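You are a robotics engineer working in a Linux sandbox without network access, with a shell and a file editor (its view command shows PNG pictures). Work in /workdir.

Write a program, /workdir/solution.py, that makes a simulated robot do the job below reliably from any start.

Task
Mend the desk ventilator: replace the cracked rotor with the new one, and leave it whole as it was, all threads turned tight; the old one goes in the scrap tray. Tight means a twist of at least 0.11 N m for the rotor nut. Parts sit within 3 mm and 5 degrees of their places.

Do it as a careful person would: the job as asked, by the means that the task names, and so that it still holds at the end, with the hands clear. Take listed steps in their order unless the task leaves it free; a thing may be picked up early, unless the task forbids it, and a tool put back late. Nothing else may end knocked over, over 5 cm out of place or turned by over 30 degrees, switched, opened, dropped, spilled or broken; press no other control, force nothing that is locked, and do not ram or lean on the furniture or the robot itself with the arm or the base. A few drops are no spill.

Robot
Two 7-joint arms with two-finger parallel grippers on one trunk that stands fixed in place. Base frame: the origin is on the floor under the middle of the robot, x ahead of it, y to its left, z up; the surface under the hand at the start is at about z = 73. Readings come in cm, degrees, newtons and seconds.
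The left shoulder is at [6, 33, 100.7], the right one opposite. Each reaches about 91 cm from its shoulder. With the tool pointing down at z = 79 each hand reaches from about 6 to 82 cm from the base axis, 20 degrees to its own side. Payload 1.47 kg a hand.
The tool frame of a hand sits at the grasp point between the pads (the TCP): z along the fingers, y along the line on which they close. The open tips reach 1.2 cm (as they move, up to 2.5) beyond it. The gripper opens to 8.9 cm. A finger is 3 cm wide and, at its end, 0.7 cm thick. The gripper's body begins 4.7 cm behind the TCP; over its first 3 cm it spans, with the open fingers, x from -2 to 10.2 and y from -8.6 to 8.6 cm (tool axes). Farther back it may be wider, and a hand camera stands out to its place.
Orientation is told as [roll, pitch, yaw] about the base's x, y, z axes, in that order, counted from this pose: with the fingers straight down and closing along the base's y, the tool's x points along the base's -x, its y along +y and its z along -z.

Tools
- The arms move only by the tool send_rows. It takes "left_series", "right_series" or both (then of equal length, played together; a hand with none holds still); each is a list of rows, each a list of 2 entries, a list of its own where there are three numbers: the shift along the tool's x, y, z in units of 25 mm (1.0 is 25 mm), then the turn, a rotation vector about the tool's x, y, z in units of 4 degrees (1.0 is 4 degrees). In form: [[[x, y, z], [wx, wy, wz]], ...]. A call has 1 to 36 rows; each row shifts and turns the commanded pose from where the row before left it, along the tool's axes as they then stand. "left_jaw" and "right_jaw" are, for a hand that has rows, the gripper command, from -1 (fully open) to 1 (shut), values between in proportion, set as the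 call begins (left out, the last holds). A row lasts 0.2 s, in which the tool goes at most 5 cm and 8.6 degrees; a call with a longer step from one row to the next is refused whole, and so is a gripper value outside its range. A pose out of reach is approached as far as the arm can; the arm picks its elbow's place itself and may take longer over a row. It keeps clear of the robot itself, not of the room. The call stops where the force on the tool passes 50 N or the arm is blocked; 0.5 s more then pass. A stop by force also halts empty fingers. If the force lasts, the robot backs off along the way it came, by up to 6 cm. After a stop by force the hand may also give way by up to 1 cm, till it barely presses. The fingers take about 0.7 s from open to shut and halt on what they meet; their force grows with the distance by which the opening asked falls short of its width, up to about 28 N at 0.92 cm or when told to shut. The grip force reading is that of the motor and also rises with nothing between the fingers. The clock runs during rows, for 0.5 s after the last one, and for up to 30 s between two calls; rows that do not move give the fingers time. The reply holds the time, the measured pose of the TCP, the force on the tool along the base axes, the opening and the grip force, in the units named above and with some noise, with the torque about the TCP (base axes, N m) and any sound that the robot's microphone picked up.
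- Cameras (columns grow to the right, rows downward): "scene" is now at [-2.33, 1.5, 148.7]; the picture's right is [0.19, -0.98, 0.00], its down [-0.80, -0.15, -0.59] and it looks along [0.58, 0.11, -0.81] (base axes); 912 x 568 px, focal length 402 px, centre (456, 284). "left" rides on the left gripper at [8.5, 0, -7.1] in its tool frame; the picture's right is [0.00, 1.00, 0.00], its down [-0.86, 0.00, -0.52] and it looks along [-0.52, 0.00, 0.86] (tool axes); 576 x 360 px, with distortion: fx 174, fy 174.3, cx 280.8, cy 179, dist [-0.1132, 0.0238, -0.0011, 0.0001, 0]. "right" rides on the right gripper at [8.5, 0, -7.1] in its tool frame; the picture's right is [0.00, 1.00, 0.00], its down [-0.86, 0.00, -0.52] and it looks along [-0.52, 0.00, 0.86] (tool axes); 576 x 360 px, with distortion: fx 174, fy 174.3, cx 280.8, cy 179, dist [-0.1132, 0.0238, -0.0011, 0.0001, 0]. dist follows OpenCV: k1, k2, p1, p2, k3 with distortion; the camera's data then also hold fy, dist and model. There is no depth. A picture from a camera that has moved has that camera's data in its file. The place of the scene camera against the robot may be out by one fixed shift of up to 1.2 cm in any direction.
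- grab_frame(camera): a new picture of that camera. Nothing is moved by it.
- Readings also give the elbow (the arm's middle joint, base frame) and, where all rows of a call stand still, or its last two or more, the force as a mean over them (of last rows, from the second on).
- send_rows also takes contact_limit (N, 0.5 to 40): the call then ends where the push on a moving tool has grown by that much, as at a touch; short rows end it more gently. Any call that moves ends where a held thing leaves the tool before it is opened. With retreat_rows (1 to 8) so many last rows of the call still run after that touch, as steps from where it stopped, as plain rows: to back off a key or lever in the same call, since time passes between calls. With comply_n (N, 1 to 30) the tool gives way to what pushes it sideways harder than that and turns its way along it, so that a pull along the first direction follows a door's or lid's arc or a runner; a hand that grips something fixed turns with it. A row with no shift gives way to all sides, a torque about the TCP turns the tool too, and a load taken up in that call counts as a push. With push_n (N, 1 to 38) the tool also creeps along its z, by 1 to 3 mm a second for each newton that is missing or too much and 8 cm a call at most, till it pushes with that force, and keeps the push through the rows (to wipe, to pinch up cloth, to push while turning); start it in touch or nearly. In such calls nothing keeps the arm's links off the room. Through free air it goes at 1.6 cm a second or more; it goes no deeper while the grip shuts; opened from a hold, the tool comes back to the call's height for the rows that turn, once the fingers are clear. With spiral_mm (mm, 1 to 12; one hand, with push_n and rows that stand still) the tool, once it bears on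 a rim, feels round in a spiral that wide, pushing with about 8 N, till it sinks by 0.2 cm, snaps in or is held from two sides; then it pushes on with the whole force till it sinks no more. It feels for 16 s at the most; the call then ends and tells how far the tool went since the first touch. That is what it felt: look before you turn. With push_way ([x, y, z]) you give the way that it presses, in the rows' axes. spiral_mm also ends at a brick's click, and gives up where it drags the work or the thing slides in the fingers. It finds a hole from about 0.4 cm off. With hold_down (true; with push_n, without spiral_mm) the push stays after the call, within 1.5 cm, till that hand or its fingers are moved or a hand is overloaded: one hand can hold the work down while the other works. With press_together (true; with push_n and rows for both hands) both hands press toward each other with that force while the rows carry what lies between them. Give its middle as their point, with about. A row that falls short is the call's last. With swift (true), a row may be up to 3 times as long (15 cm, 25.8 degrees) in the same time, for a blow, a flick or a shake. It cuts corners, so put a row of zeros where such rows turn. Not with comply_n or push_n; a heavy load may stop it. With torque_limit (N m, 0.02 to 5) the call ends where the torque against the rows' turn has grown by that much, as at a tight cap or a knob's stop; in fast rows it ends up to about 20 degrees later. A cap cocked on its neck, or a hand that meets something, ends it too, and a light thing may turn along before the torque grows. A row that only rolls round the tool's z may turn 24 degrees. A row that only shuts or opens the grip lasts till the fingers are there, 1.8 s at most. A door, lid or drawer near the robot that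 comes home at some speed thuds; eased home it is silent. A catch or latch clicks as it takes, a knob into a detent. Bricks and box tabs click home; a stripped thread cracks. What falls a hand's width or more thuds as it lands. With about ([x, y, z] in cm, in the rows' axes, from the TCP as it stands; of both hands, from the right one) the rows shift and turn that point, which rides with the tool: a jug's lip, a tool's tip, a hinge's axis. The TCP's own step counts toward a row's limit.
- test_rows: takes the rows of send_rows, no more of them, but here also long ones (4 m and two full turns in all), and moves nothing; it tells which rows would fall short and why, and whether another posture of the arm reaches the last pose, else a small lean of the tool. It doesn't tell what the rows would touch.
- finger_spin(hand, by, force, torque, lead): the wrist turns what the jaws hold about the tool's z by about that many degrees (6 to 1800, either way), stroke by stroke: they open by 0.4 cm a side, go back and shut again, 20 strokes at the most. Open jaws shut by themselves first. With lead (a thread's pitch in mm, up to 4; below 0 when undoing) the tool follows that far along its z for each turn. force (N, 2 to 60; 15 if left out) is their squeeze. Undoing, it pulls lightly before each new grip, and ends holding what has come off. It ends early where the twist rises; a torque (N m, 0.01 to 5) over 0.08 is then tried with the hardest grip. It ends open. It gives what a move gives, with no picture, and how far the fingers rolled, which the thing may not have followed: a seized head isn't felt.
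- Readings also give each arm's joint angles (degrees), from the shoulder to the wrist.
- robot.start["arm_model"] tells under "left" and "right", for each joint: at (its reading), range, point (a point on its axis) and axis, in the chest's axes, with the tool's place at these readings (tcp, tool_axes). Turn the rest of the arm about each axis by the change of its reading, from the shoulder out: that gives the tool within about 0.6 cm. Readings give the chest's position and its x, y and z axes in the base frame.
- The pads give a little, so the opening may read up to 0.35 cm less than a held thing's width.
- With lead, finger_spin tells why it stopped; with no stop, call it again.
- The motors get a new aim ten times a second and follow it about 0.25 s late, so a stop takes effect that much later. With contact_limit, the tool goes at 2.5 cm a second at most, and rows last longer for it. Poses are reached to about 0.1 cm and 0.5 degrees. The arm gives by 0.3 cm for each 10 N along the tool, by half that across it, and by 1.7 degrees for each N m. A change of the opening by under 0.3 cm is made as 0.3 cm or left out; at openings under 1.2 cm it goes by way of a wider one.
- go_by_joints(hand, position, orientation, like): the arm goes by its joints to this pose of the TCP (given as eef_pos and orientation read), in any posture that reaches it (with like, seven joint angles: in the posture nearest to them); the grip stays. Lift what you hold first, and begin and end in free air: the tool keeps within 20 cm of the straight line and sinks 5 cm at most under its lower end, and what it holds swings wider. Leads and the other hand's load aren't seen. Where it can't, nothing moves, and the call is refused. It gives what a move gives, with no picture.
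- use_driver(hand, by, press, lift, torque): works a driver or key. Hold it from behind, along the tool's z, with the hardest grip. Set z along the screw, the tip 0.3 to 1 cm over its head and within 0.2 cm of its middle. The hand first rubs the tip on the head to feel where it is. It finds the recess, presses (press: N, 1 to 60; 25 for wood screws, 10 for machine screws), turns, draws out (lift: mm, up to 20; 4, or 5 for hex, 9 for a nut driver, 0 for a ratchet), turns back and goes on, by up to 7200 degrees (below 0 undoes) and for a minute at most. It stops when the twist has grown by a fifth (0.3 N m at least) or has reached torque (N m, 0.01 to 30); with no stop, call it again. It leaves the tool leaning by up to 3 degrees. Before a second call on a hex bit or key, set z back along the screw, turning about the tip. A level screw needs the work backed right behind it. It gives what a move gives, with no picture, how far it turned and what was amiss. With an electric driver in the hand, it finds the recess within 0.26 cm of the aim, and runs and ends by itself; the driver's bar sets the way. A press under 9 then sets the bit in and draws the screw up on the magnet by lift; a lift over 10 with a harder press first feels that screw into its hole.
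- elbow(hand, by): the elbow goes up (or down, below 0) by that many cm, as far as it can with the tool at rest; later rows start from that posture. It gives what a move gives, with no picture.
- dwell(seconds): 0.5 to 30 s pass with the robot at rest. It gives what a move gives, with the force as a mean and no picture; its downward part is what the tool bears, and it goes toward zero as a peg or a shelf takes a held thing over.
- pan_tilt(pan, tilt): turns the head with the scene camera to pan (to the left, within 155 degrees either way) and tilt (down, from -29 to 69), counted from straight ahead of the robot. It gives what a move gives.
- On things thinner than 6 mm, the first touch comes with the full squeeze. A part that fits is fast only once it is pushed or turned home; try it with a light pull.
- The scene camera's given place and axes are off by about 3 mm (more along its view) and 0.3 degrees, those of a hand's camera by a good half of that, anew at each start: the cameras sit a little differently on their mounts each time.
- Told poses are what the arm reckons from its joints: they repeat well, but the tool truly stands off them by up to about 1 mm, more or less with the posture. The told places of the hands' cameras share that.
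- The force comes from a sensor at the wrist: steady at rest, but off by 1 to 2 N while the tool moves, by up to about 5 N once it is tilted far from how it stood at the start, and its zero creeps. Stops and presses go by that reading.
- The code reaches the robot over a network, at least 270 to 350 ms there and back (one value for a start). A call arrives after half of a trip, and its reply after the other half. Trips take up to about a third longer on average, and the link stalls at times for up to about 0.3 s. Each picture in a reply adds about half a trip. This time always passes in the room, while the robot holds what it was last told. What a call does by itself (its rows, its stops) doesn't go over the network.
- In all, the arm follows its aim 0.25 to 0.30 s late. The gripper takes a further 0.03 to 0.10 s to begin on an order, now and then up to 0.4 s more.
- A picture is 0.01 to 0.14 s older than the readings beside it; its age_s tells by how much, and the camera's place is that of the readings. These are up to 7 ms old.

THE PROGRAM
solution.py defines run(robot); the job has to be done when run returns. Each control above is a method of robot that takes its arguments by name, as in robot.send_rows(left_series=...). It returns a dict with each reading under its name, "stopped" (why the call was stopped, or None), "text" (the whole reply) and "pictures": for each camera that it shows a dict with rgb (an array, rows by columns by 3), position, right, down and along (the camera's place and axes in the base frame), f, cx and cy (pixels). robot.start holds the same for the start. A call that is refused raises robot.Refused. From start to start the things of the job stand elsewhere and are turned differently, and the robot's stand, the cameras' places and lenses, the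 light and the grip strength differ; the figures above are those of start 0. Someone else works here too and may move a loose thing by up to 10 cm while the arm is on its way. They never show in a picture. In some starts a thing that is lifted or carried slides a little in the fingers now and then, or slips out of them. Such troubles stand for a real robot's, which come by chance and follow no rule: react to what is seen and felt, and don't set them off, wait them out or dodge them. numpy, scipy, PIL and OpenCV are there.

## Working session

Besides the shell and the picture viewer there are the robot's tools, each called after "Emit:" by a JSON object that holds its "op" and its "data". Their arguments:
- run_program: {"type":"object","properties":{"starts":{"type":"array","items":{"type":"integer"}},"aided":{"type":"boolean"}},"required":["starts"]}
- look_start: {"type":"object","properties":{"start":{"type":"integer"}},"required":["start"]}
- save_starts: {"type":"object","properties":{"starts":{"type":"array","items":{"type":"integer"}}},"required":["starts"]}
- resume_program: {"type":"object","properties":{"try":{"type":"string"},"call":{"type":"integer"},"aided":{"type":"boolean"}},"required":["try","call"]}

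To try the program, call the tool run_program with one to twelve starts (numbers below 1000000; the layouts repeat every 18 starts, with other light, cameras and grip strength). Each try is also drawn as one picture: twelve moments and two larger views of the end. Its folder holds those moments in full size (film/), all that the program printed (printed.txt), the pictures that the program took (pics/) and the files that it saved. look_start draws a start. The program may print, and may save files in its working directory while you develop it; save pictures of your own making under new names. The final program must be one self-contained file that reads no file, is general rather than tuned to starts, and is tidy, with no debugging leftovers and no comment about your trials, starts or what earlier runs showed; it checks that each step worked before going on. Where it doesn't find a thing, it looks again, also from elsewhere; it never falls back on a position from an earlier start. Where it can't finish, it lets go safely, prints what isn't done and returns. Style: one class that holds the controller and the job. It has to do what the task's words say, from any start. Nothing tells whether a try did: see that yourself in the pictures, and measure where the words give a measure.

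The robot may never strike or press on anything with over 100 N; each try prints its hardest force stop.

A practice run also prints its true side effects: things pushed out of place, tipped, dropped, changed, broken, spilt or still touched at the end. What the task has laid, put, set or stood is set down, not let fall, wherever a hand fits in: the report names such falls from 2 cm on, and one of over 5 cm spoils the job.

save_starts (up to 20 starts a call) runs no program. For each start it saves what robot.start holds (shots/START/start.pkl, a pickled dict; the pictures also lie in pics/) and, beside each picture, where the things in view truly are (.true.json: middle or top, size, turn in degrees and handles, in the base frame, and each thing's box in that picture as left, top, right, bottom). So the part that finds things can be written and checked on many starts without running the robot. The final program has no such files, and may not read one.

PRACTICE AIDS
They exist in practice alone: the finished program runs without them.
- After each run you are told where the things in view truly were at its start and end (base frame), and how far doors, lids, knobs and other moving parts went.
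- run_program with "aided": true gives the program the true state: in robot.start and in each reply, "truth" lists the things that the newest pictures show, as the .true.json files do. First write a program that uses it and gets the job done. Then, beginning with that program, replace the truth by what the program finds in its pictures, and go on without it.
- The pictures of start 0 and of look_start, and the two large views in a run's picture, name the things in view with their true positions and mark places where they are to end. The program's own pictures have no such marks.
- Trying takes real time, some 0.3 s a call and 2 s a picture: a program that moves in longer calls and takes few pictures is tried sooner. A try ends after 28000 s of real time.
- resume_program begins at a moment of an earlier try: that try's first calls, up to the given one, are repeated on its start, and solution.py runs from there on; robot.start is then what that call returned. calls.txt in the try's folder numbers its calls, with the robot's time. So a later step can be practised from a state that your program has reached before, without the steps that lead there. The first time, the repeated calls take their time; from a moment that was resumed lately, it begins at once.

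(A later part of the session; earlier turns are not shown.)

```bash
cd /workdir; sed -n 310,610p dev/main.py
```

```text
        raise RuntimeError(f"the {part.name} cannot be stood up")

    def turn_over(self, hand, part, place):
        """Tip a tumbled part toward upright; where there is no room to grip it for that, move it."""
        for looks_left in (2, 1, 0):
            middle, top = self.see_lie(self.view, place, part)
            wanted = self.yaw[hand] if abs(top[2]) > 0.5 else self.bearing_of(-top)
            yaw = self.clear_yaw(hand, part, middle, wanted)
            if self.between(yaw, self.yaw[hand]) < 20 or not looks_left:
                break
            place = self.sight(hand, part, middle, TABLE, yaw, within=3.0)
            if place is None:
                return
        self.travel(hand, middle, yaw)
        self.grip(hand, self.any_way_up(part), middle, TABLE)
        self.take(hand, self.any_way_up(part))
        self.park(hand, RIGHTING_LEAN if self.between(yaw, wanted) < 35 else 0)
        self.rest(hand)

    @staticmethod
    def any_way_up(part):
        return part._replace(width=2.6, play=1.1, grip=2.9) if part.shape else part

    def put_aside(self, part):
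        """Park a part just taken off; if it was already off its seat, fetch it from where it lies."""
        if not self.held[part.hand]:
            self.pick_up(part)
        self.park(part.hand)
        self.rest("right")

    def park(self, hand, lean=0):
        part = self.held[hand]
        if part:
            self.rise(hand)
            place = self.free_place(hand, part, lean)
            yaw = self.toward_shoulder(hand, place) if lean else self.clear_yaw(hand, part, place)
            self.travel(hand, place, yaw, lean)
            self.set_down(hand, place, TABLE)

    def set_down(self, hand, place, floor):
        part = self.held[hand]
        height = floor + part.grip
        self.move(hand, (*place, height + 8.0))
        self.move(hand, (*place, height + 2.0), step=0.5, contact_limit=6)
        if not self.state["stopped"]:
            self.touch(hand, height - 2.0)
        if self.pose(hand)[0][2] > height + 1.5:
            raise RuntimeError(f"something is in the way of the {part.name}")
        self.release(hand)

    def insert(self, part, place, entered, spiral):
        """Lower a held part onto its seat and feel for the way in until its foot is below `entered`."""
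        hand = part.hand
        self.travel(hand, place, YAW[hand])
        self.settle(hand, (*place, part.seat + part.lead + part.grip + 1.2))
        self.touch(hand, part.seat + part.grip - 1.0)
        for feels_left in (2, 1, 0):
            if self.pose(hand)[0][2] - part.grip < entered:
                break
            if not feels_left:
                raise RuntimeError(f"the {part.name} does not go onto its seat")
            self.pressing[hand] = True
            self.send(hand, [STILL] * 5, push_n=5, spiral_mm=spiral)
        self.held[hand] = None

    def spin(self, way, sign, **options):
        """Turn the nut on (way 1) or off (way -1) until the reply holds `sign`."""
        self.ease("left")
        self.yaw["left"] = None
        for _ in range(5):
            self.call("finger_spin", hand="left", by=1800 * way, lead=NUT_PITCH * way, **options)
            if sign in (self.state["stopped"] or ""):
                return
        raise RuntimeError("the nut does not run along its thread")

    def release(self, hand):
        """Open the fingers a little and go straight up."""
        self.held[hand] = None
        self.ease(hand)
        self.jaw(hand, min(self.state[hand + "_finger_gap"] + 1.6, 8.8))
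        self.shift(hand, 3.0, step=1.0)

    def withdraw(self, hand):
        if self.held[hand]:
            self.touch(hand, TABLE)
        if self.held[hand] or self.pose(hand)[0][2] < CARRY - 1.0:
            self.release(hand)

    # ---------------------------------------------------------------- looking

    def picture(self, camera):
        """A new picture, with its colours balanced on the table's green."""
        picture = dict(self.robot.grab_frame(camera=camera)["pictures"][camera])
        if camera in SIDE:
            picture["position"] = picture["position"] + self.pose(camera)[1] @ self.camera_shift[camera]
        rgb = picture["rgb"].astype(np.float32)
        red, green, blue = np.moveaxis(np.log(cv2.blur(rgb, (5, 5)) + 8), -1, 0)
        table = (abs(green - (red + blue) / 2 - 0.2) < 0.09) & (abs(red - blue) < 0.4)
        if table.mean() > 0.02:
            rgb *= np.float32([60, 75, 60]) / np.median(rgb[table], axis=0)
        picture["rgb"] = rgb
        return picture

    def scene(self, pan=5, tilt=52):
        """A picture from the head; the chart of the bare table is drawn anew from it."""
        if self.head != (pan, tilt):
            self.call("pan_tilt", pan=pan, tilt=tilt)
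            self.head = pan, tilt
        picture = self.picture("scene")
        bare = self.mask(self.plan(picture, self.grid(*WORKSPACE), TABLE), "table")
        self.chart = ndimage.distance_transform_edt(ndimage.binary_closing(bare)) * WORKSPACE[2]
        return picture

    def room(self, places):
        middle, half, cell = WORKSPACE
        return ndimage.map_coordinates(self.chart, np.moveaxis(places - middle + half, -1, 0) / cell, order=1)

    def look_around(self):
        """Pictures of the table from ever more viewpoints."""
        yield self.scene()
        for hand in SIDE:
            self.rest(hand)
        for pan in (30, -25, 5):
            yield self.scene(pan)
        for hand, place in (("left", (62, 16)), ("right", (56, -12)), ("left", (42, 0)), ("right", (42, -32))):
            self.rest(OTHER[hand])
            self.travel(hand, np.array(place, float), YAW[hand])
            yield self.picture(hand)

    def measure(self, hand, guess, height, yaw, see):
        """Hover over a feature until `see` finds it right under the tool; return its place."""
        self.travel(hand, guess, yaw, stay_low=height + STANDOFF > CARRY - 2.0)
        self.jaw(hand, 6.0)
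        for _ in range(4):
            self.approach(hand, (*guess, height + STANDOFF))
            self.view = self.picture(hand)
            place = see(self.view, guess)
            if place is None or np.linalg.norm(place - guess) < 0.6:
                return place
            if np.linalg.norm(place - guess) > 3.0:
                self.travel(hand, place, yaw)
            guess = place
        return None

    def calibrate(self, hand, guess, height, see):
        """Sight one feature from opposite yaws to learn how far the camera is off its told place."""
        places, frames = [], []
        for yaw in (90 * SIDE[hand], YAW[hand]):
            places.append(self.measure(hand, guess, height, yaw, see))
            frames.append(self.pose(hand)[1][:2, :2])
        if any(place is None for place in places):
            raise RuntimeError(f"the {hand} camera does not see the ventilator")
        shift = np.linalg.solve(frames[0] - frames[1], places[1] - places[0])
        if np.linalg.norm(shift) > 1.0:
            raise RuntimeError(f"the two views of the {hand} camera disagree")
        self.camera_shift[hand][:2] += shift

    def survey(self):
        """Measure where the ventilator stands and how it is turned."""
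        for aside in ((0, 0), (-7, 0), (0, 7)):
            centre = self.measure("left", self.centre + aside, RIM_HEIGHT, YAW["left"], self.see_rim)
            if centre is not None:
                self.centre, self.bearing = centre, self.see_lug(self.view, centre)
                return
        raise RuntimeError("the ventilator's rim is not in sight")

    def on_shaft(self, part):
        """Whether the picture of the latest survey shows this part on the ventilator's axis."""
        return self.see_part(self.view, self.centre, part, part.seat, 0.6 + part.radius / 5) is not None

    def sight(self, hand, part, guess, foot, yaw, within):
        see = partial(self.see_handle, part=part, foot=foot, within=within)
        return self.measure(hand, guess, foot + part.mark, yaw, see)

    def find_loose(self, part):
        """Find a loose part and hover over it; return the hand, the place and the height of its foot."""
        for picture in self.look_around():
            seen = self.see_part(picture, self.places.get(part.name, self.centre), part, TABLE, within=45.0)
            if seen is not None:
                hand = self.hand_for(part, seen)
                place = self.sight(hand, part, seen, TABLE, self.clear_yaw(hand, part, seen), within=12.0)
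                if place is not None:
                    return hand, place, TABLE
        self.rest("right")
        place, foot = self.find_on_ventilator(part)
        hand = self.hand_for(part, place)
        self.travel(hand, place, YAW[hand])
        return hand, place, foot

    def find_on_ventilator(self, part):
        """Cross the lines of sight from two viewpoints to a part that lies on or in the ventilator."""
        eyes, ways = [], []
        for aside in ((0, 0), (-6, 0)):
            self.travel("left", self.centre + aside, YAW["left"])
            self.jaw("left", 8.8)
            picture = self.picture("left")
            place = self.see_handle(picture, self.centre, part, part.seat, within=12.0)
            if place is not None:
                eyes.append(picture["position"])
                ways.append(np.append(place, part.seat + part.mark) - eyes[-1])
        if len(eyes) == 2:
            lengths = np.linalg.lstsq(np.column_stack([ways[0], -ways[1]]), eyes[1] - eyes[0], rcond=None)[0]
            first, second = np.array(eyes) + lengths[:, None] * np.array(ways)
            if np.linalg.norm(first - second) < 1.0 and np.linalg.norm(first[:2] - self.centre) < 13.0:
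                return first[:2], first[2] - part.mark
        raise RuntimeError(f"the {part.name} is nowhere to be seen")

    def hand_for(self, part, place):
        """The part's own hand, unless the other one reaches the place better; the idle one rests."""
        hand = min(SIDE, key=lambda hand: self.strain(hand, place, 19.0) + 0.5 * (hand != part.hand))
        self.rest(OTHER[hand])
        return hand

    def find_tray(self):
        """Return the tray's place and whether the old rotor lies in it."""
        for picture in self.look_around():
            seen = self.see_tray(picture, self.centre + (5, 15), within=35.0)
            if seen is not None:
                self.rest("right")
                tray, holds_rotor = self.look_into_tray(seen)
                if tray is not None:
                    return tray, holds_rotor
        raise RuntimeError("the scrap tray is nowhere to be seen")

    def look_into_tray(self, guess):
        lean, yaw = self.lean_for(guess), self.toward_shoulder("left", guess)
        self.travel("left", guess + (2 + 14 * np.sin(np.radians(lean))) * self.heading(yaw), yaw, lean)
        picture = self.picture("left")
        tray = self.see_tray(picture, guess, within=11.0)
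        return tray, tray is not None and self.see_part(picture, tray, OLD_ROTOR, TRAY_FLOOR, 2.5) is not None

    def free_place(self, hand, part, lean):
        """The free spot of table nearest to where this part is best kept."""
        self.scene()
        grid = self.grid(*WORKSPACE)
        liked = self.centre + {"guard": (-24, -12), "right clip": (-19, -27)}.get(part.name, (-24, 6))
        lack = (np.maximum(0, max(part.radius + 2.5, 6.0) - self.chart)
                + np.maximum(0, 23 - np.linalg.norm(grid - self.centre, axis=-1))
                + np.maximum(self.strain(hand, grid, 14.5), self.strain(part.hand, grid, 14.5)))
        if lean:
            back = SHOULDER[hand] - grid
            reach = np.linalg.norm(back, axis=-1, keepdims=True)
            lack += np.maximum(0, 48 - reach[..., 0])
            for behind in (7, 14):
                lack += np.maximum(0, 7 - self.room(grid + behind * back / np.maximum(reach, 1)))
        cost = 20 * lack + np.linalg.norm(grid - liked, axis=-1)
        return grid[np.unravel_index(cost.argmin(), cost.shape)]

    # ---------------------------------------------------------------- pictures

    @staticmethod
    def grid(middle, half, cell):
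        steps = np.arange(-half, half + cell / 2, cell)
        return np.stack(np.meshgrid(steps, steps, indexing="ij"), axis=-1) + middle

    @staticmethod
    def plan(picture, grid, height):
        """The picture's colours at these places of a level plane; black where it shows none."""
        rays = np.dstack([grid, np.full(grid.shape[:2], height)]) - picture["position"]
        depth = np.maximum(rays @ picture["along"], 1.0)
        x, y = rays @ picture["right"] / depth, rays @ picture["down"] / depth
        k1, k2, p1, p2, k3 = picture.get("dist", np.zeros(5))
        r2 = x * x + y * y
        radial = 1 + r2 * (k1 + r2 * (k2 + r2 * k3))
        u = (x * radial + 2 * p1 * x * y + p2 * (r2 + 2 * x * x)) * picture["f"] + picture["cx"]
        v = (y * radial + 2 * p2 * x * y + p1 * (r2 + 2 * y * y)) * picture.get("fy", picture["f"]) + picture["cy"]
        return cv2.remap(picture["rgb"], np.float32(u), np.float32(v), cv2.INTER_LINEAR)

    @staticmethod
    def apparent(picture, points, height):
        """Where the lines of sight to these points cross a level plane."""
        rays = points - picture["position"]
        return (picture["position"] + rays * (height - picture["position"][2]) / rays[..., 2:])[..., :2]

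    @staticmethod
    def mask(rgb, colour):
        rgb = cv2.blur(rgb, (3, 3))
        red, green, blue = np.moveaxis(np.log(rgb + 8), -1, 0)
        greenness = green - (red + blue) / 2
        if colour == "table":
            return (greenness > 0.1) & (abs(red - blue) < 0.35) & (green > red)
        if colour == "teal":
            under_glare = rgb[..., 1:].min(axis=-1) - rgb[..., 0] > 24
            return (((green - red > 0.55) & (blue - red > 0.35)) | under_glare) & (blue - green < 0.1)
        if colour == "red":
            return red - green > 0.5
        if colour == "blue":
            return (blue - red > 0.4) & (blue - green > 0.25)
        if colour == "brown":
            return (red - blue > 0.25) & (red - green > -0.08) & (red - green < 0.25)
        return (greenness < 0.1) & (rgb.min(axis=-1) < 80) & (rgb.max(axis=-1) > 0)

    def see_part(self, picture, guess, part, foot, within):
        """The middle of the patch nearest to the guess that has the part's colour and size."""
        cell, height = max(0.05, within / 200), foot + part.mark
        grid = self.grid(guess, within + part.radius + 2.0, cell)
        rgb = self.plan(picture, grid, height)
        labels, _ = ndimage.label(ndimage.binary_fill_holes(self.mask(rgb, part.colour)))
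        areas = np.bincount(labels.ravel()) * cell ** 2
        others = [place for name, place in self.places.items()
                  if name != part.name and {name, part.name} <= {"left clip", "right clip"}]
```

```bash
cd /workdir; cat dev/log.py dev/drop2.py dev/ed.py dev/f.sh dev/pk.py dev/bench.py; ls runs/028_start1 runs/027_start1 runs/026_start3 | head -120; nproc; free -g
```

```text
import pickle, sys
_log=open('log.txt','w'); _print=print
def print(*a):
    _print(*a,file=_log,flush=True)
    if str(a[0]).startswith(('Setback','Not done','Done')): _print(*a)
NAMES={'left clip':'guard clip','right clip':'guard clip','guard':'front guard','nut':'rotor nut','old rotor':'cracked rotor','new rotor':'new rotor'}
class Logged(VentilatorMender):
    n=0; truth=None; ncall=0
    def __init__(s, robot):
        super().__init__(robot); s.known={}; s.note(robot.start)
    def note(s, r):
        if not r.get('truth'): return
        new=r['truth']; keep=[]
        for t in s.truth or []:
            same=[n for n in new if n['name']==t['name']]
            if not same or (t['name']=='guard clip' and len(same)==1 and abs(same[0]['centre'][1]-t['centre'][1])>8): keep.append(t)
        s.truth=new+keep
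    def true_xy(s, name, near=None):
        out=[]
        for t in s.truth or []:
            if t['name']==name:
                c=np.array(t.get('centre') or t['top'],float)
                if 'rotor' in name and 'nut' not in name: c[:2]-=0.6*s.heading(t['yaw'])
                out.append((c,t))
        if not out: return None,None
        return min(out,key=lambda o:0 if near is None else np.linalg.norm(o[0][:2]-near[:2]))
    def call(s, control, **a):
        s.state=getattr(s.robot,control)(**a); s.ncall+=1; s.note(s.state)
        L=s.state; h=a.get('hand') or ('right' if 'right_series' in a else 'left')
        fr=[f.name for f in __import__('traceback').extract_stack()[:-1] if f.name not in('send','call','move','run','attempt','<module>') and hasattr(s,f.name)]
        opts={k:v for k,v in a.items() if k in('push_n','spiral_mm','by','torque')}
        extra=[l[:110] for l in L['text'].split('\n') if not l.startswith(('t:','left_','right_','chest','head','left joints','right joints','stops so'))]
        extra=['TOUCH' if 'changed by as much' in l else l for l in extra]
        p=s.held[h]; inh=''
        if p and s.truth:
            c,t=s.true_xy(NAMES[p.name],s.pose(h)[0])
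            if c is not None: inh=' inhand %s tilt %s'%(np.round((c-s.pose(h)[0])@s.pose(h)[1],2).tolist(),t.get('tilt'))
        print(f"#{s.ncall} {L['t']} {'>'.join(fr)} {h[0]} {opts or ''} p={L[h+'_eef_pos']} o={L[h+'_orientation']} F={L[h+'_force']} Tz={L[h+'_wrist_torque'][2]} gap={L[h+'_finger_gap']} J={[round(j) for j in L[h+'_joint angles']]}{inh} {extra or ''}".replace(', ',','))
        for hand in filter(s.held.get, SIDE): s.check_grip(hand, s.held[hand])
    def picture(s, camera):
        real=s.robot
        class Tap:
            def grab_frame(_, camera):
                s.reply=real.grab_frame(camera=camera); return s.reply
        s.robot=Tap()
        try: pic=super().picture(camera)
        finally: s.robot=real
        s.ncall+=1; s.note(s.reply); s.n+=1
        fr=[f.name for f in __import__('traceback').extract_stack()[:-1] if f.name not in('run','attempt','<module>') and hasattr(s,f.name)]
        raw=dict(s.reply['pictures'][camera]); rgb=raw.pop('rgb')
        raw['png']=cv2.imencode('.png',rgb)[1]
        pickle.dump(dict(pic=raw,cam=camera,where=fr,truth=s.reply.get('truth'),shift=s.camera_shift.get(camera),centre=s.centre,places=s.places,state={k:v for k,v in s.state.items() if k not in('pictures','truth','arm_model')}),open(f'p{s.n:03d}.pkl','wb'))
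        print(f"#{s.ncall} PIC {s.n} {camera} {'>'.join(fr)}")
        for t in s.reply.get('truth') or []:
            if t['name']=='guard clip':
                old=s.known.setdefault('clips',[]); c=np.array(t['centre'])
                if not any(np.linalg.norm(o-c)<0.3 for o in old[-3:]): print('      CLIP',t['centre'],t['tilt']); old.append(c)
                continue
            if 'centre' not in t and t['name']!='scrap': continue
            c=np.array(t.get('centre') or t['top']); k=t['name']
            if k in NAMES.values() or k in('scrap','desk ventilator'):
                o=s.known.get(k)
                if o is not None and (np.linalg.norm(o[0]-c)>0.25 or (k=='desk ventilator' and abs(o[1]-t['yaw'])>1)): print('      CHANGED',k,o[0].tolist(),o[1],'->',c.tolist(),t['yaw'],t.get('tilt'))
                s.known[k]=(c,t['yaw'])
        return pic
    def see_lie(s,picture,place,part):
        m,top=super().see_lie(picture,place,part)
        c,t=s.true_xy(NAMES[part.name],place)
        print('      LIE',part.name,m.round(2),top.round(2),'true',None if c is None else (c.tolist(),t['tilt'],t['yaw']))
        return m,top
Main=Logged
def run(robot):
    Main(robot).run()

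class Drops(Logged):
    def find_loose(s, part):
        hand,place,foot=super().find_loose(part)
        if part is NUT and foot==TABLE:
            v=s.view; p0=s.pose(hand)[0]
            s.approach(hand,(*(place+8.0*s.heading(s.yaw[hand])),p0[2]+2)); s.picture(hand)
            s.approach(hand,p0); s.view=v
        return hand,place,foot
    def run(s):
        s.centre=np.array([58.9,-2.0]); s.bearing=90.; s.camera_shift['left'][:2]=(-0.34,0.14)
        s.places={'nut':np.array([26,3.1]),'left clip':np.array([32.5,-2.5]),'right clip':np.array([40.9,-29.]),'guard':np.array([35,-16.5])}
        s.let_go()
        for part in (CLIPS['right'],NUT,CLIPS['left']):
            def drop():
                s.pick_up(part); h=part.hand
                s.park(h,75)
                print('Setback: tipped',part.name)
            s.attempt('drop',drop); s.let_go()
            s.attempt('recover',lambda:(s.pick_up(part),s.park(part.hand))); s.let_go()
        s.scene()
Main=Drops
class Ed:
    def __init__(s,f='/workdir/dev/main.py'): s.f=f; s.s=open(f).read()
    def rep(s,a,b):
        assert s.s.count(a)==1,(s.s.count(a),a); s.s=s.s.replace(a,b)
    def save(s): open(s.f,'w').write(s.s)
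#!/bin/bash
sed 's/ o=\[[^]]*\]//; s/ J=\[[^]]*\]//; s/the commanded pose.*//; s/the left tool went since the first touch/went/; s/the right tool went since the first touch/went/; s/stopped in row . (\(left\|right\) hand): //' | cut -c1-${1:-200}
import sys,pickle,cv2,glob,numpy as np
# pk.py run_glob where_substring cols scale -> /tmp/a.png
def load(f):
    d=pickle.load(open(f,'rb')); d['pic']['rgb']=cv2.imdecode(d['pic'].pop('png'),1); d['file']=f; return d
if __name__=='__main__':
    ims=[]
    for f in sorted(glob.glob(f'/workdir/runs/{sys.argv[1]}/p[0-9]*.pkl')):
        d=load(f)
        sel=sys.argv[2]
        if (sel[0].isdigit() and str(int(f[-7:-4])) in sel.split(',')) or (not sel[0].isdigit() and all(w in d['cam']+':'+'>'.join(d['where']) for w in sel.split('+'))):
            im=d['pic']['rgb'][...,::-1]; sc=float(sys.argv[4])*576/im.shape[1]
            im=cv2.resize(im,(int(576*float(sys.argv[4])),int(360*float(sys.argv[4]))),interpolation=cv2.INTER_AREA)
            cv2.putText(im,f.split('/')[-2]+' '+f[-7:-4],(2,12),0,0.4,(0,255,255),1); ims.append(im)
    c=int(sys.argv[3]); ims+= [ims[0]*0]*(-len(ims)%c)
    cv2.imwrite('/tmp/a.png',np.vstack([np.hstack(ims[i:i+c]) for i in range(0,len(ims),c)]))
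import sys,glob,pickle,cv2,numpy as np,importlib.util
sys.path.insert(0,'/workdir/dev')
from pk import load
def mod(f='/workdir/dev/main.py'):
    sp=importlib.util.spec_from_file_location('m',f); m=importlib.util.module_from_spec(sp); sp.loader.exec_module(m); return m
M=mod(); V=M.VentilatorMender
class Fake:
    Refused=Exception
    def __init__(s,d): s.start=d['state']; s.d=d
    def grab_frame(s,camera): return dict(s.start,pictures={camera:s.d['pic']})
def prog(d,cls=None,shift=False):
    v=(cls or V)(Fake(d))
    if shift and d.get('shift') is not None: v.camera_shift[d['cam']]=d['shift']
    return v,v.picture(d['cam'])
def pics(sel,runs='02[4-6]*'):
    for f in sorted(glob.glob(f'/workdir/runs/{runs}/p[0-9]*.pkl')):
        d=pickle.load(open(f,'rb'))
        tag=d['cam']+':'+'>'.join(d['where'])
        if any(all((w[1:] not in tag) if w[0]=='!' else (w in tag) for w in alt.split('+')) for alt in sel.split('|')):
            d['pic']['rgb']=cv2.imdecode(d['pic'].pop('png'),1); d['file']=f; d['run']=f.split('/')[-2]; d['n']=int(f[-7:-4]); d['tag']=tag
            yield d
def true(d,name,near=None):
    out=[]
    for t in d['truth'] or []:
        if t['name']==name:
            c=np.array(t.get('centre') or t['top'],float)
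            if name.endswith('rotor'): c[:2]-=0.6*V.heading(t['yaw'])
            out.append((c,t))
    if not out: return None,None
    return min(out,key=lambda o:0 if near is None else np.linalg.norm(o[0][:2]-np.array(near)[:2]))
def show(ims,cols,f='/tmp/a.png'):
    ims=[np.clip(i,0,255).astype(np.uint8) for i in ims]
    ims=[np.dstack([i]*3) if i.ndim==2 else i for i in ims]
    ims+=[ims[0]*0]*(-len(ims)%cols)
    cv2.imwrite(f,np.vstack([np.hstack(ims[i:i+cols]) for i in range(0,len(ims),cols)])[...,::-1])
runs/026_start3:
calls.txt
film.png
log.txt
p001.pkl
p002.pkl
p003.pkl
p004.pkl
p005.pkl
p006.pkl
p007.pkl
p008.pkl
p009.pkl
p010.pkl
p011.pkl
p012.pkl
p013.pkl
p014.pkl
p015.pkl
p016.pkl
p017.pkl
p018.pkl
p019.pkl
p020.pkl
p021.pkl
p022.pkl
p023.pkl
p024.pkl
p025.pkl
p026.pkl
p027.pkl
p028.pkl
p029.pkl
p030.pkl
p031.pkl
p032.pkl
p033.pkl
p034.pkl
p035.pkl
p036.pkl
p037.pkl
p038.pkl
p039.pkl
p040.pkl
p041.pkl
p042.pkl
printed.txt
solution.py

runs/027_start1:
calls.txt
film.png
log.txt
p001.pkl
p002.pkl
p003.pkl
p004.pkl
p005.pkl
p006.pkl
p007.pkl
p008.pkl
p009.pkl
p010.pkl
p011.pkl
p012.pkl
p013.pkl
p014.pkl
p015.pkl
p016.pkl
p017.pkl
p018.pkl
p019.pkl
p020.pkl
p021.pkl
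p022.pkl
p023.pkl
p024.pkl
p025.pkl
printed.txt
solution.py

runs/028_start1:
calls.txt
film.png
log.txt
p001.pkl
p002.pkl
p003.pkl
p004.pkl
p005.pkl
p006.pkl
p007.pkl
p008.pkl
p009.pkl
p010.pkl
p011.pkl
p012.pkl
p013.pkl
p014.pkl
p015.pkl
p016.pkl
p017.pkl
p018.pkl
p019.pkl
p020.pkl
p021.pkl
p022.pkl
p023.pkl
p024.pkl
p025.pkl
p026.pkl
p027.pkl
p028.pkl
p029.pkl
p030.pkl
p031.pkl
p032.pkl
p033.pkl
p034.pkl
p035.pkl
2
               total        used        free      shared  buff/cache   available
Mem:               3           0           3           0           0           3
Swap:              0           0           0
```

```bash
cd /workdir; head -70 runs/028_start1/log.txt | cut -c1-260; cat runs/028_start1/printed.txt | head -20
```

```text
#1 512.8 let_go>rest>swing l  p=[44.03,22.07,104.05] o=[-0.1,-0.1,-90.1] F=[0.0,0.7,-0.3] Tz=0.0 gap=6.0 J=[15,-16,1,121,0,75,106] 
#2 514.1 pick_up>find_loose>find_loose>look_around>scene l  p=[44.02,22.02,104.04] o=[-0.1,0.0,-90.1] F=[0.0,0.3,0.1] Tz=0.0 gap=6.0 J=[15,-16,1,121,0,75,106] 
#3 PIC 1 scene pick_up>find_loose>find_loose>look_around>scene
      CLIP [32.5, -2.5, 74.0] 0
      CLIP [40.9, -29.0, 74.0] 0
#4 515.9 pick_up>find_loose>find_loose>sight>measure>travel>swing r  p=[44.0,-42.0,104.0] o=[0.0,0.1,90.0] F=[-0.6,-0.2,-0.3] Tz=0.01 gap=3.72 J=[-14,-17,0,122,0,75,77] 
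#5 518.2 pick_up>find_loose>find_loose>sight>measure>travel r  p=[40.56,-29.12,97.02] o=[-0.1,0.2,90.0] F=[-0.4,0.5,0.0] Tz=0.0 gap=3.72 J=[-7,-24,12,140,5,64,92] 
#6 519.5 pick_up>find_loose>find_loose>sight>measure>jaw r  p=[40.56,-29.16,97.03] o=[0.0,0.1,90.0] F=[-0.4,0.5,0.1] Tz=0.01 gap=6.04 J=[-7,-24,12,140,5,64,92] 
#7 526.4 pick_up>find_loose>find_loose>sight>measure>approach r  p=[40.59,-29.14,82.06] o=[0.0,0.1,90.0] F=[-0.3,-0.3,0.2] Tz=0.0 gap=6.04 J=[-8,-8,15,153,3,35,94] 
#8 PIC 2 right pick_up>find_loose>find_loose>sight>measure
      LIE right clip [ 41.01 -28.95] [0. 0. 1.] true ([40.9, -29.0, 74.0], 0, -89.0)
#9 528.4 pick_up>grip>jaw r  p=[40.59,-29.14,82.08] o=[0.0,0.1,90.0] F=[-0.3,-0.3,0.1] Tz=0.0 gap=4.24 J=[-8,-8,15,153,3,35,94] 
#10 530.7 pick_up>grip>settle>approach r  p=[41.0,-28.9,78.55] o=[0.0,0.1,90.0] F=[-0.3,0.0,-0.1] Tz=0.0 gap=4.24 J=[-8,-1,15,153,0,28,97] 
#11 532.8 pick_up>grip r  p=[41.01,-28.94,76.21] o=[-0.1,0.1,90.0] F=[-0.1,0.0,-0.1] Tz=0.0 gap=4.24 J=[-8,4,14,153,-3,22,99] 
#12 534.3 pick_up>grip>jaw r  p=[40.99,-28.94,76.2] o=[0.0,0.1,90.0] F=[0.0,0.0,0.2] Tz=0.0 gap=2.16 J=[-8,4,14,153,-3,22,99] 
#13 537.2 pick_up>take>rise>shift r  p=[40.95,-28.96,95.0] o=[0.0,0.1,90.0] F=[-0.6,0.1,0.0] Tz=0.0 gap=2.16 J=[-7,-22,13,141,5,61,92] inhand [0.04,0.05,2.1] tilt 0 
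#14 PIC 3 scene park>free_place>scene
      CLIP [41.0, -29.0, 92.8] 0
#15 540.9 park>travel>rest r  p=[44.08,-41.95,103.98] o=[0.0,0.1,90.0] F=[-0.5,-0.3,-0.1] Tz=0.01 gap=2.16 J=[-14,-17,1,122,0,75,76] inhand [0.05,-0.02,2.18] tilt 0 
#16 544.1 park>travel>swing r  p=[44.02,-41.94,104.05] o=[-0.1,-0.2,159.2] F=[-0.5,-0.3,0.3] Tz=-0.01 gap=2.16 J=[-12,-17,-1,122,0,75,8] inhand [0.07,-0.06,2.15] tilt 0 
#17 547.4 park>travel r  p=[51.01,-50.06,97.04] o=[-0.4,75.4,158.8] F=[-2.1,0.1,-2.3] Tz=0.06 gap=2.16 J=[-42,10,22,163,2,-68,-4] inhand [0.01,-0.01,2.19] tilt 75 
#18 549.5 park>set_down r  p=[51.01,-50.06,84.07] o=[-0.4,75.3,158.8] F=[-2.5,0.5,-2.0] Tz=0.03 gap=2.16 J=[-37,46,16,152,-2,-91,-12] inhand [0.08,-0.01,2.17] tilt 75 
#19 552.7 park>set_down r  p=[50.92,-50.12,79.25] o=[-0.4,75.3,158.8] F=[-2.4,0.7,-2.1] Tz=0.01 gap=2.16 J=[-47,60,24,146,-7,-95,-24] inhand [0.1,-0.07,2.14] tilt 75 ['the right forearm leant on something,up to 22 N','stopped in row 12 (right hand): the arm wa
Setback in 'drop': something is in the way of the right clip
#20 555.2 let_go>park>rise>shift r  p=[50.86,-50.1,94.96] o=[-0.4,75.2,158.8] F=[-2.5,0.5,-1.9] Tz=0.03 gap=2.16 J=[-57,19,38,162,3,-72,-12] inhand [0.08,-0.03,2.11] tilt 75 
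#21 PIC 4 scene let_go>park>free_place>scene
      CLIP [52.8, -50.8, 94.4] 75
#22 559.2 let_go>park>travel>rest r  p=[44.07,-41.94,104.0] o=[0.3,0.2,159.3] F=[-0.5,0.0,0.2] Tz=0.01 gap=2.16 J=[11,-19,-21,122,-7,75,14] inhand [0.01,-0.06,2.2] tilt 0 
#23 561.5 let_go>park>travel>swing r  p=[43.98,-41.99,104.0] o=[-0.1,0.1,90.0] F=[-0.6,-0.4,0.1] Tz=0.0 gap=2.16 J=[-14,-17,1,123,0,75,76] inhand [0.01,-0.02,2.2] tilt 0 
#24 563.6 let_go>park>travel r  p=[40.98,-31.51,96.99] o=[-0.1,-0.3,90.1] F=[-0.9,0.0,0.0] Tz=0.0 gap=2.16 J=[-8,-24,10,139,5,64,88] inhand [0.0,-0.02,2.09] tilt 0 
#25 565.7 let_go>park>set_down r  p=[40.94,-31.53,84.19] o=[-0.1,-0.3,90.1] F=[-0.8,0.1,-0.2] Tz=0.01 gap=2.16 J=[-9,-11,12,152,4,39,89] inhand [0.08,0.04,2.19] tilt 0 
#26 569.2 let_go>park>set_down r  p=[40.95,-31.52,78.17] o=[0.0,-0.3,90.0] F=[-0.7,-0.1,0.0] Tz=0.0 gap=2.16 J=[-10,0,12,154,1,26,92] inhand [-0.01,-0.05,2.17] tilt 0 
#27 572.6 let_go>park>set_down>touch r  p=[40.99,-31.52,76.2] o=[0.0,-0.3,90.1] F=[-0.5,0.0,0.9] Tz=0.0 gap=2.16 J=[-10,4,11,154,-1,22,93] inhand [0.09,-0.01,2.1] tilt 0 ['TOUCH']
#28 573.9 let_go>park>set_down>release>jaw r  p=[40.99,-31.52,76.2] o=[0.0,-0.3,90.1] F=[-0.5,0.1,0.4] Tz=0.0 gap=3.72 J=[-10,4,11,154,-1,22,93] 
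#29 575.4 let_go>park>set_down>release>shift r  p=[40.92,-31.46,79.23] o=[-0.1,-0.3,90.1] F=[-0.8,0.4,-0.3] Tz=0.0 gap=3.72 J=[-9,-2,12,154,2,29,91] 
#30 576.8 let_go>withdraw>release>jaw r  p=[40.95,-31.49,79.23] o=[-0.1,-0.3,90.1] F=[-0.8,0.4,-0.4] Tz=0.0 gap=5.33 J=[-9,-2,12,154,2,29,91] 
#31 578.3 let_go>withdraw>release>shift r  p=[40.94,-31.5,82.23] o=[-0.1,-0.3,90.1] F=[-0.5,-0.5,0.4] Tz=-0.01 gap=5.33 J=[-9,-8,12,153,3,35,90] 
#32 580.6 let_go>rest>rise>shift r  p=[40.97,-31.45,94.98] o=[-0.1,-0.3,90.0] F=[-1.0,0.0,0.4] Tz=0.0 gap=5.33 J=[-8,-23,10,142,5,60,88] 
#33 582.7 let_go>rest r  p=[44.08,-41.94,103.97] o=[0.3,0.1,90.1] F=[-0.9,-0.1,0.5] Tz=0.0 gap=5.33 J=[-14,-17,1,122,0,75,76] 
#34 PIC 5 scene pick_up>find_loose>find_loose>look_around>scene
      CLIP [32.5, -2.5, 74.0] 0
      CLIP [41.0, -31.6, 74.0] 0
#35 585.5 pick_up>find_loose>find_loose>sight>measure>travel r  p=[40.55,-31.65,97.04] o=[-0.2,0.3,90.1] F=[-0.6,-0.2,0.1] Tz=0.01 gap=5.33 J=[-9,-25,10,140,4,64,88] 
#36 586.8 pick_up>find_loose>find_loose>sight>measure>jaw r  p=[40.54,-31.69,97.05] o=[-0.1,0.2,90.1] F=[-0.6,-0.1,0.1] Tz=0.01 gap=6.04 J=[-9,-25,10,140,4,64,88] 
#37 593.9 pick_up>find_loose>find_loose>sight>measure>approach r  p=[40.64,-31.64,82.12] o=[0.0,-0.3,90.1] F=[-0.3,-0.3,0.2] Tz=0.0 gap=6.04 J=[-9,-8,12,153,3,35,90] 
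#38 PIC 6 right pick_up>find_loose>find_loose>sight>measure
      LIE right clip [ 41.1  -31.53] [0. 0. 1.] true ([41.0, -31.6, 74.0], 0, -89.0)
#39 595.8 pick_up>grip>jaw r  p=[40.64,-31.64,82.14] o=[0.0,-0.3,90.1] F=[-0.3,-0.2,0.2] Tz=0.01 gap=4.24 J=[-9,-8,12,153,3,35,90] 
#40 598.3 pick_up>grip>settle>approach r  p=[41.09,-31.6,78.63] o=[0.1,0.0,89.8] F=[-0.8,0.1,0.1] Tz=0.01 gap=4.24 J=[-10,-1,12,153,0,28,92] 
#41 599.4 pick_up>grip>settle r  p=[41.09,-31.5,78.65] o=[0.0,0.0,89.8] F=[-1.0,0.0,0.3] Tz=0.01 gap=4.24 J=[-10,-1,12,153,0,28,92] 
#42 601.5 pick_up>grip r  p=[41.14,-31.51,76.12] o=[0.0,0.0,89.8] F=[-0.9,-0.3,-0.1] Tz=0.01 gap=4.24 J=[-10,4,12,153,-2,22,94] 
#43 603.0 pick_up>grip>jaw r  p=[41.11,-31.51,76.1] o=[0.0,0.0,89.8] F=[-0.9,-0.3,0.0] Tz=0.01 gap=2.16 J=[-10,4,12,154,-2,22,94] 
#44 606.0 pick_up>take>rise>shift r  p=[41.08,-31.53,95.01] o=[0.0,0.0,89.8] F=[-1.3,-0.2,0.1] Tz=0.0 gap=2.16 J=[-9,-22,10,142,4,61,89] inhand [0.07,-0.02,2.01] tilt 0 
#45 PIC 7 scene park>free_place>scene
      CLIP [41.1, -31.6, 93.0] 0
#46 608.6 park>travel>rest r  p=[43.98,-41.97,104.01] o=[0.1,-0.1,89.8] F=[-0.8,-0.2,-0.4] Tz=-0.01 gap=2.16 J=[-15,-17,1,122,0,75,77] inhand [0.03,-0.02,2.01] tilt 0 
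#47 612.8 park>travel>swing r  p=[44.0,-42.01,104.03] o=[0.1,0.1,-112.2] F=[-1.0,-0.1,0.1] Tz=0.01 gap=2.16 J=[-11,-17,-2,122,-1,75,-81] inhand [0.01,-0.01,2.03] tilt 0 
#48 619.6 park>travel r  p=[29.87,26.4,97.0] o=[0.1,74.8,-111.6] F=[-3.5,0.1,-0.4] Tz=-0.5 gap=2.16 J=[102,16,-35,120,175,28,-167] inhand [0.05,-0.02,2.1] tilt 75 
#49 621.5 park>set_down r  p=[29.74,26.56,87.37] o=[-0.4,74.9,-112.1] F=[-4.1,-0.1,-0.4] Tz=-0.54 gap=2.16 J=[131,50,-64,123,175,43,-132] inhand [0.06,0.03,2.04] tilt 75 ["right hand out of reach,approached as far as the arm can: row 5 (row 5: the arm would me
#50 622.6 park>set_down r  p=[29.75,26.56,87.24] o=[-0.4,74.8,-112.2] F=[-3.7,-0.3,-0.2] Tz=-0.49 gap=2.16 J=[130,50,-63,123,175,43,-132] inhand [-0.0,0.01,2.06] tilt 75 ["right hand out of reach,approached as far as the arm can: row 1 (row 1: the arm would me
#51 623.8 park>set_down>touch r  p=[29.75,26.55,87.25] o=[-0.4,74.8,-112.1] F=[-3.7,-0.4,-0.2] Tz=-0.49 gap=2.16 J=[130,50,-63,123,175,43,-132] inhand [-0.01,0.01,2.07] tilt 75 ["right hand out of reach,approached as far as the arm can: row 1 (row 1: the arm w
Setback in 'drop': nothing was felt under the hand
#52 625.5 let_go>park>rise>shift r  p=[29.81,26.5,95.06] o=[-0.5,74.8,-112.2] F=[-3.8,0.1,-0.3] Tz=-0.51 gap=2.16 J=[136,40,-71,122,166,35,-131] inhand [-0.01,-0.06,2.1] tilt 75 
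#53 PIC 8 scene let_go>park>free_place>scene
      CLIP [30.6, 28.3, 94.5] 75
Setback in clearing the right hand: it found no way there; nothing moved
#54 630.6 let_go>withdraw>touch r  p=[29.81,26.52,87.19] o=[-0.3,74.8,-112.1] F=[-4.0,-0.4,-0.3] Tz=-0.53 gap=2.16 J=[131,51,-64,122,175,43,-132] inhand [0.05,-0.06,2.06] tilt 75 ["right hand out of reach,approached as far as the arm can: row 14 (row 14: the a
Setback in clearing the right hand: nothing was felt under the hand
#55 632.4 let_go>rest>rise>shift r  p=[29.8,26.47,94.98] o=[-0.4,74.8,-112.1] F=[-3.9,0.0,-0.2] Tz=-0.53 gap=2.16 J=[136,41,-72,122,166,35,-130] inhand [0.05,-0.03,2.02] tilt 75 
Setback in clearing the right hand: it found no way there; nothing moved
Setback in 'drop': something is in the way of the right clip
Setback in 'drop': nothing was felt under the hand
Setback in clearing the right hand: it found no way there; nothing moved
Setback in clearing the right hand: nothing was felt under the hand
Setback in clearing the right hand: it found no way there; nothing moved
Setback in 'drop': it found no way there; nothing moved
Setback in clearing the right hand: it found no way there; nothing moved
Setback in clearing the right hand: nothing was felt under the hand
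Setback in clearing the right hand: it found no way there; nothing moved
Setback in 'drop': it found no way there; nothing moved
Setback in clearing the right hand: it found no way there; nothing moved
Setback in clearing the right hand: nothing was felt under the hand
Setback in clearing the right hand: it found no way there; nothing moved
Setback in 'drop': it found no way there; nothing moved
Setback in clearing the right hand: it found no way there; nothing moved
Setback in clearing the right hand: nothing was felt under the hand
Setback in clearing the right hand: it found no way there; nothing moved
Setback in clearing the right hand: it found no way there; nothing moved
Setback in clearing the right hand: nothing was felt under the hand
Setback in clearing the right hand: it found no way there; nothing moved
```

View /workdir/runs/028_start1/film.png

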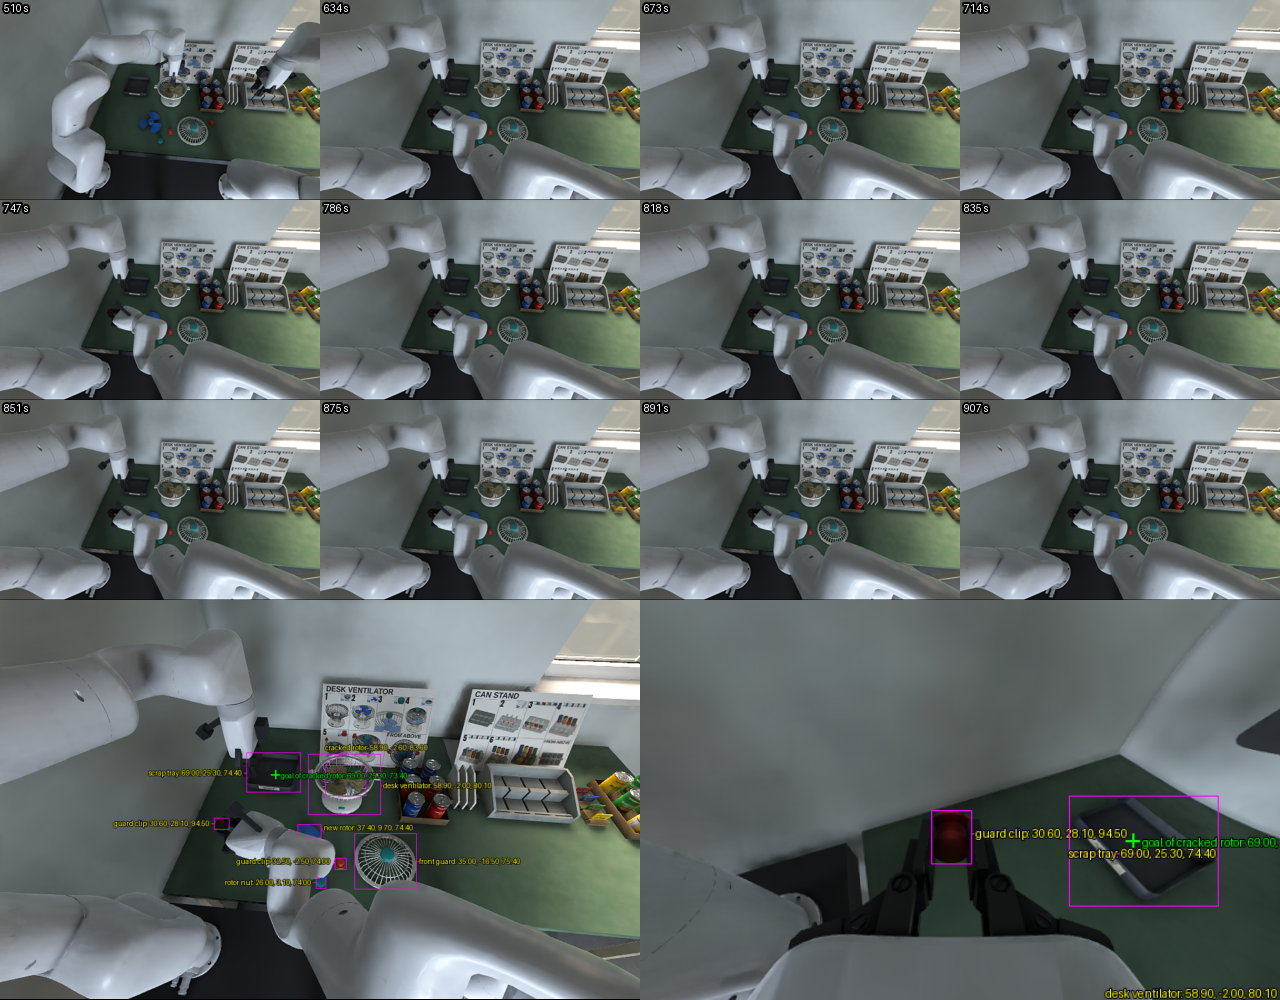

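```bash
cd /workdir; cat dev/kin.py | head -60; cat dev/t4.py | head -80; grep -n "LIE\|PIC" runs/027_start1/log.txt | cut -c1-160
```

```text
import pickle, numpy as np, cv2
from scipy.spatial.transform import Rotation as Rot
def load(s): return pickle.load(open(f'/workdir/shots/{s}/start.pkl','rb'))
def ray(p,u,v):
    if 'dist' in p:
        K=np.array([[p['f'],0,p['cx']],[0,p['fy'],p['cy']],[0,0,1]])
        x,y=cv2.undistortPoints(np.array([[[u,v]]],float),K,np.array(p['dist']))[0,0]
    else: x,y=(u-p['cx'])/p['f'],(v-p['cy'])/p['f']
    return x*p['right']+y*p['down']+p['along']
def onz(p,u,v,z):
    d=ray(p,u,v); return p['position']+d*(z-p['position'][2])/d[2]
def fk(m,q):
    R=np.eye(3); t=np.array([0,0,100.7]); pts=[]; axs=[]
    for a,p,d in zip(m['axis'],m['point'],np.radians(np.array(q)-m['at'])):
        a=np.array(a); p=np.array(p)
        pts.append(R@p+t); axs.append(R@a)
        Q=Rot.from_rotvec(a*d).as_matrix()
        t=t+R@(p-Q@p); R=R@Q
    return np.array(pts), np.array(axs), R@m['tcp']+t, R@np.array(m['tool_axes']).T
if __name__=='__main__':
    np.set_printoptions(precision=1,suppress=True)
    d=load(0); p=d['pictures']['scene']
    for uv in [(243,385),(300,272),(330,215),(470,155),(600,465)]: print(uv,onz(p,*uv,73))
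    m=d['arm_model']['left']
    for q in [m['at'],[14,-42,2,145,1,77,69],[8,-42,7,145,4,77,102],[-29.7,71.5,100.4,87.4,-72.3,100.4,-174.8],[-22.1,103.0,131.0,102.1,-96.3,133.0,-128.5]]:
        P,A,t,R=fk(m,q); print(q,'\n p3',P[2],'elbow',P[3],A[3],'wrist',P[4],A[5],'tcp',t)
    for s in range(18):
        d=load(s); print(s,d['left_eef_pos'],d['left_joint angles'],d['left_elbow'],d['right_eef_pos'],d['right_joint angles'],d['head pan, tilt'],d['pictures']['scene']['f'])
import sys,time; sys.path.insert(0,'/workdir/dev')
from bench import *
NAMES={'left clip':'guard clip','right clip':'guard clip','guard':'front guard','nut':'rotor nut','old rotor':'cracked rotor','new rotor':'new rotor'}
shift=pickle.load(open('/tmp/shift.pkl','rb'))
np.set_printoptions(precision=2,suppress=True,linewidth=200)
res={}; fan={}
def rec(k,d,e,c,fr=np.eye(2)):
    if e is None: print('MISS',k,d['run'],d['n']); return
    err=(e-c[:2])@fr; res.setdefault(k,[]).append(err)
    if np.linalg.norm(err)>(2.5 if 'scene' in k else 0.7): print('BAD',k,d['run'],d['n'],err)
for d in pics(':',sys.argv[1] if len(sys.argv)>1 else '02[5-6]*'):
    hand=d['cam']; w=d['where']
    if hand=='left': d['shift']=np.append(shift[d['run']],0)
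    v,p=prog(d,None,hand=='left')
    c,t=true(d,'desk ventilator')
    if w==['find_ventilator']: c=true(d,'front guard')[0]
    if c is not None: fan[d['run']]=c[:2]
    v.centre=fan[d['run']]
    fr=np.eye(2) if hand=='scene' else v.pose(hand)[1][:2,:2]
    if hand=='scene':
        if w==['find_ventilator']: rec('scene fan',d,v.see_part(p,M.WORKSPACE[0],M.GUARD,M.GUARD.seat,32.0),c)
        if 'find_tray' in w: rec('scene tray',d,v.see_tray(p,v.centre+(5,15),35.0),true(d,'scrap')[0])
        for part in(M.NEW_ROTOR,M.GUARD,M.NUT,M.CLIPS['left'],M.OLD_ROTOR):
            cs=[np.array(t['centre']) for t in d['truth'] if t['name']==NAMES[part.name] and t['centre'][2]<76]
            e=v.see_part(p,v.centre,part,73.0,45.0)
            if not cs:
                if e is not None: print('FALSE',part.name,d['run'],d['n'],e)
            elif part.name!='old rotor':
                if e is not None and part.name!='left clip': res.setdefault('ring '+part.name,[]).append((v.lies_on_table(p,np.append(e,73+part.mark),part),v.dbg)[1])
                rec('scene '+part.name,d,e,min(cs,key=lambda c:0 if e is None else np.linalg.norm(c[:2]-e)))
    elif 'survey' in w and c is not None:
        e=v.see_rim(p,c[:2]+np.random.uniform(-5,5,2)); rec('rim',d,e,c,fr)
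        res.setdefault('lug',[]).append([v.see_lug(p,e)-t['yaw']-180])
        v.view=p; v.centre=e
        for part in(M.NUT,M.OLD_ROTOR,M.NEW_ROTOR):
            if w[0] in('find_ventilator','take_clip_off','take_guard_off','fit_clip'): continue
            if part is not M.NUT and true(d,'rotor nut')[0] is not None and true(d,'rotor nut')[0][2]>80: continue
            q=v.see_part(p,e,part,part.seat,5)
            if q is not None: res.setdefault('shaft '+part.name,[]).append(q-e)
            cc,tt=true(d,NAMES[part.name]); on=cc is not None and cc[2]>80
            if on!=v.on_shaft(part): print('ONSHAFT',part.name,on,d['run'],d['n'],w[0])
    elif 'look_at_tray' in w:
        c,t=true(d,'scrap'); e=v.see_tray(p,c[:2]+np.random.uniform(-3,3,2),11.0); rec('tray',d,e,c)
        if e is not None and (v.see_part(p,e,M.OLD_ROTOR,M.TRAY_FLOOR,2.5) is not None)!=('find_tray' not in w): print('INTRAY',d['run'],d['n'])
    elif 'sight' in w or hand=='right':
        part={'take_guard_off':M.GUARD,'fit_guard':M.GUARD,'unscrew_nut':M.NUT,'screw_nut_on':M.NUT,'fit_new_rotor':M.NEW_ROTOR}.get(w[0]) or M.CLIPS[hand]
        c,t=true(d,NAMES[part.name],v.pose(hand)[0])
        if c is None or np.linalg.norm(c[:2]-v.pose(hand)[0][:2])>3: continue
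        foot=73.0 if c[2]<78 else part.seat
        e=v.see_handle(p,c[:2]+0.3,part,foot,12.0 if foot==73 else 1.5); rec(f'{hand} {part.name} {foot}',d,e,c,fr)
        if part.shape and foot==73 and e is not None:
            t0=time.time(); m,top=v.see_lie(p,e,part)
            if t['tilt']>5 or top[2]<0.9: print('LIE',part.name,d['run'],d['n'],t['tilt'],t['yaw'],top,m-c[:2],round(time.time()-t0,2))
for k,a in res.items():
    a=np.array(a); print(k,len(a),'mean',a.mean(0),'sd',a.std(0),'min',a.min(0),'max',a.max(0))
3:#3 PIC 1 scene pick_up>find_loose>find_loose>look_around>scene
10:#8 PIC 2 right pick_up>find_loose>find_loose>sight>measure
11:      LIE right clip [ 41.01 -28.95] [0. 0. 1.] true ([40.9, -29.0, 74.0], 0, -89.0)
21:#17 PIC 3 scene pick_up>find_loose>find_loose>look_around>scene
25:#20 PIC 4 right pick_up>find_loose>find_loose>sight>measure
26:      LIE right clip [ 38.25 -35.28] [0. 0. 1.] true ([38.2, -35.3, 74.0], 0, -44.0)
32:#26 PIC 5 scene park>free_place>scene
44:#37 PIC 6 scene pick_up>find_loose>find_loose>look_around>scene
49:#40 PIC 7 left pick_up>find_loose>find_loose>sight>measure
51:#42 PIC 8 left pick_up>find_loose
53:      LIE nut [25.99  3.02] [0. 0. 1.] true ([26.0, 3.1, 74.0], 0, -132.0)
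63:#52 PIC 9 scene pick_up>find_loose>find_loose>look_around>scene
68:#56 PIC 10 left pick_up>find_loose>find_loose>sight>measure
70:#58 PIC 11 left pick_up>find_loose
72:      LIE nut [43.02 28.17] [0. 0. 1.] true ([43.0, 28.3, 74.0], 0, -114.0)
79:#66 PIC 12 scene park>free_place>scene
93:#79 PIC 13 scene pick_up>find_loose>find_loose>look_around>scene
97:#82 PIC 14 left pick_up>find_loose>find_loose>sight>measure
98:      LIE left clip [32.47 -2.5 ] [0. 0. 1.] true ([32.5, -2.5, 74.0], 0, -135.0)
108:#91 PIC 15 scene pick_up>find_loose>find_loose>look_around>scene
112:#94 PIC 16 left pick_up>find_loose>find_loose>sight>measure
113:      LIE left clip [48.93 18.98] [0. 0. 1.] true ([48.9, 19.0, 74.0], 0, -133.0)
119:#100 PIC 17 scene park>free_place>scene
131:#111 PIC 18 scene pick_up>find_loose>find_loose>look_around>scene
137:#115 PIC 19 left pick_up>find_loose>find_loose>sight>measure
139:#117 PIC 20 left pick_up>find_loose
141:      LIE nut [26.06  2.27] [0. 0. 1.] true ([26.0, 2.3, 74.0], 0, -54.0)
152:#128 PIC 21 scene pick_up>find_loose>find_loose>look_around>scene
157:#132 PIC 22 left pick_up>find_loose>find_loose>sight>measure
159:#134 PIC 23 left pick_up>find_loose
161:      LIE nut [42.47 27.25] [0. 0. 1.] true ([42.6, 27.3, 74.0], 0, -38.0)
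169:#143 PIC 24 scene park>free_place>scene
183:#156 PIC 25 scene scene
```

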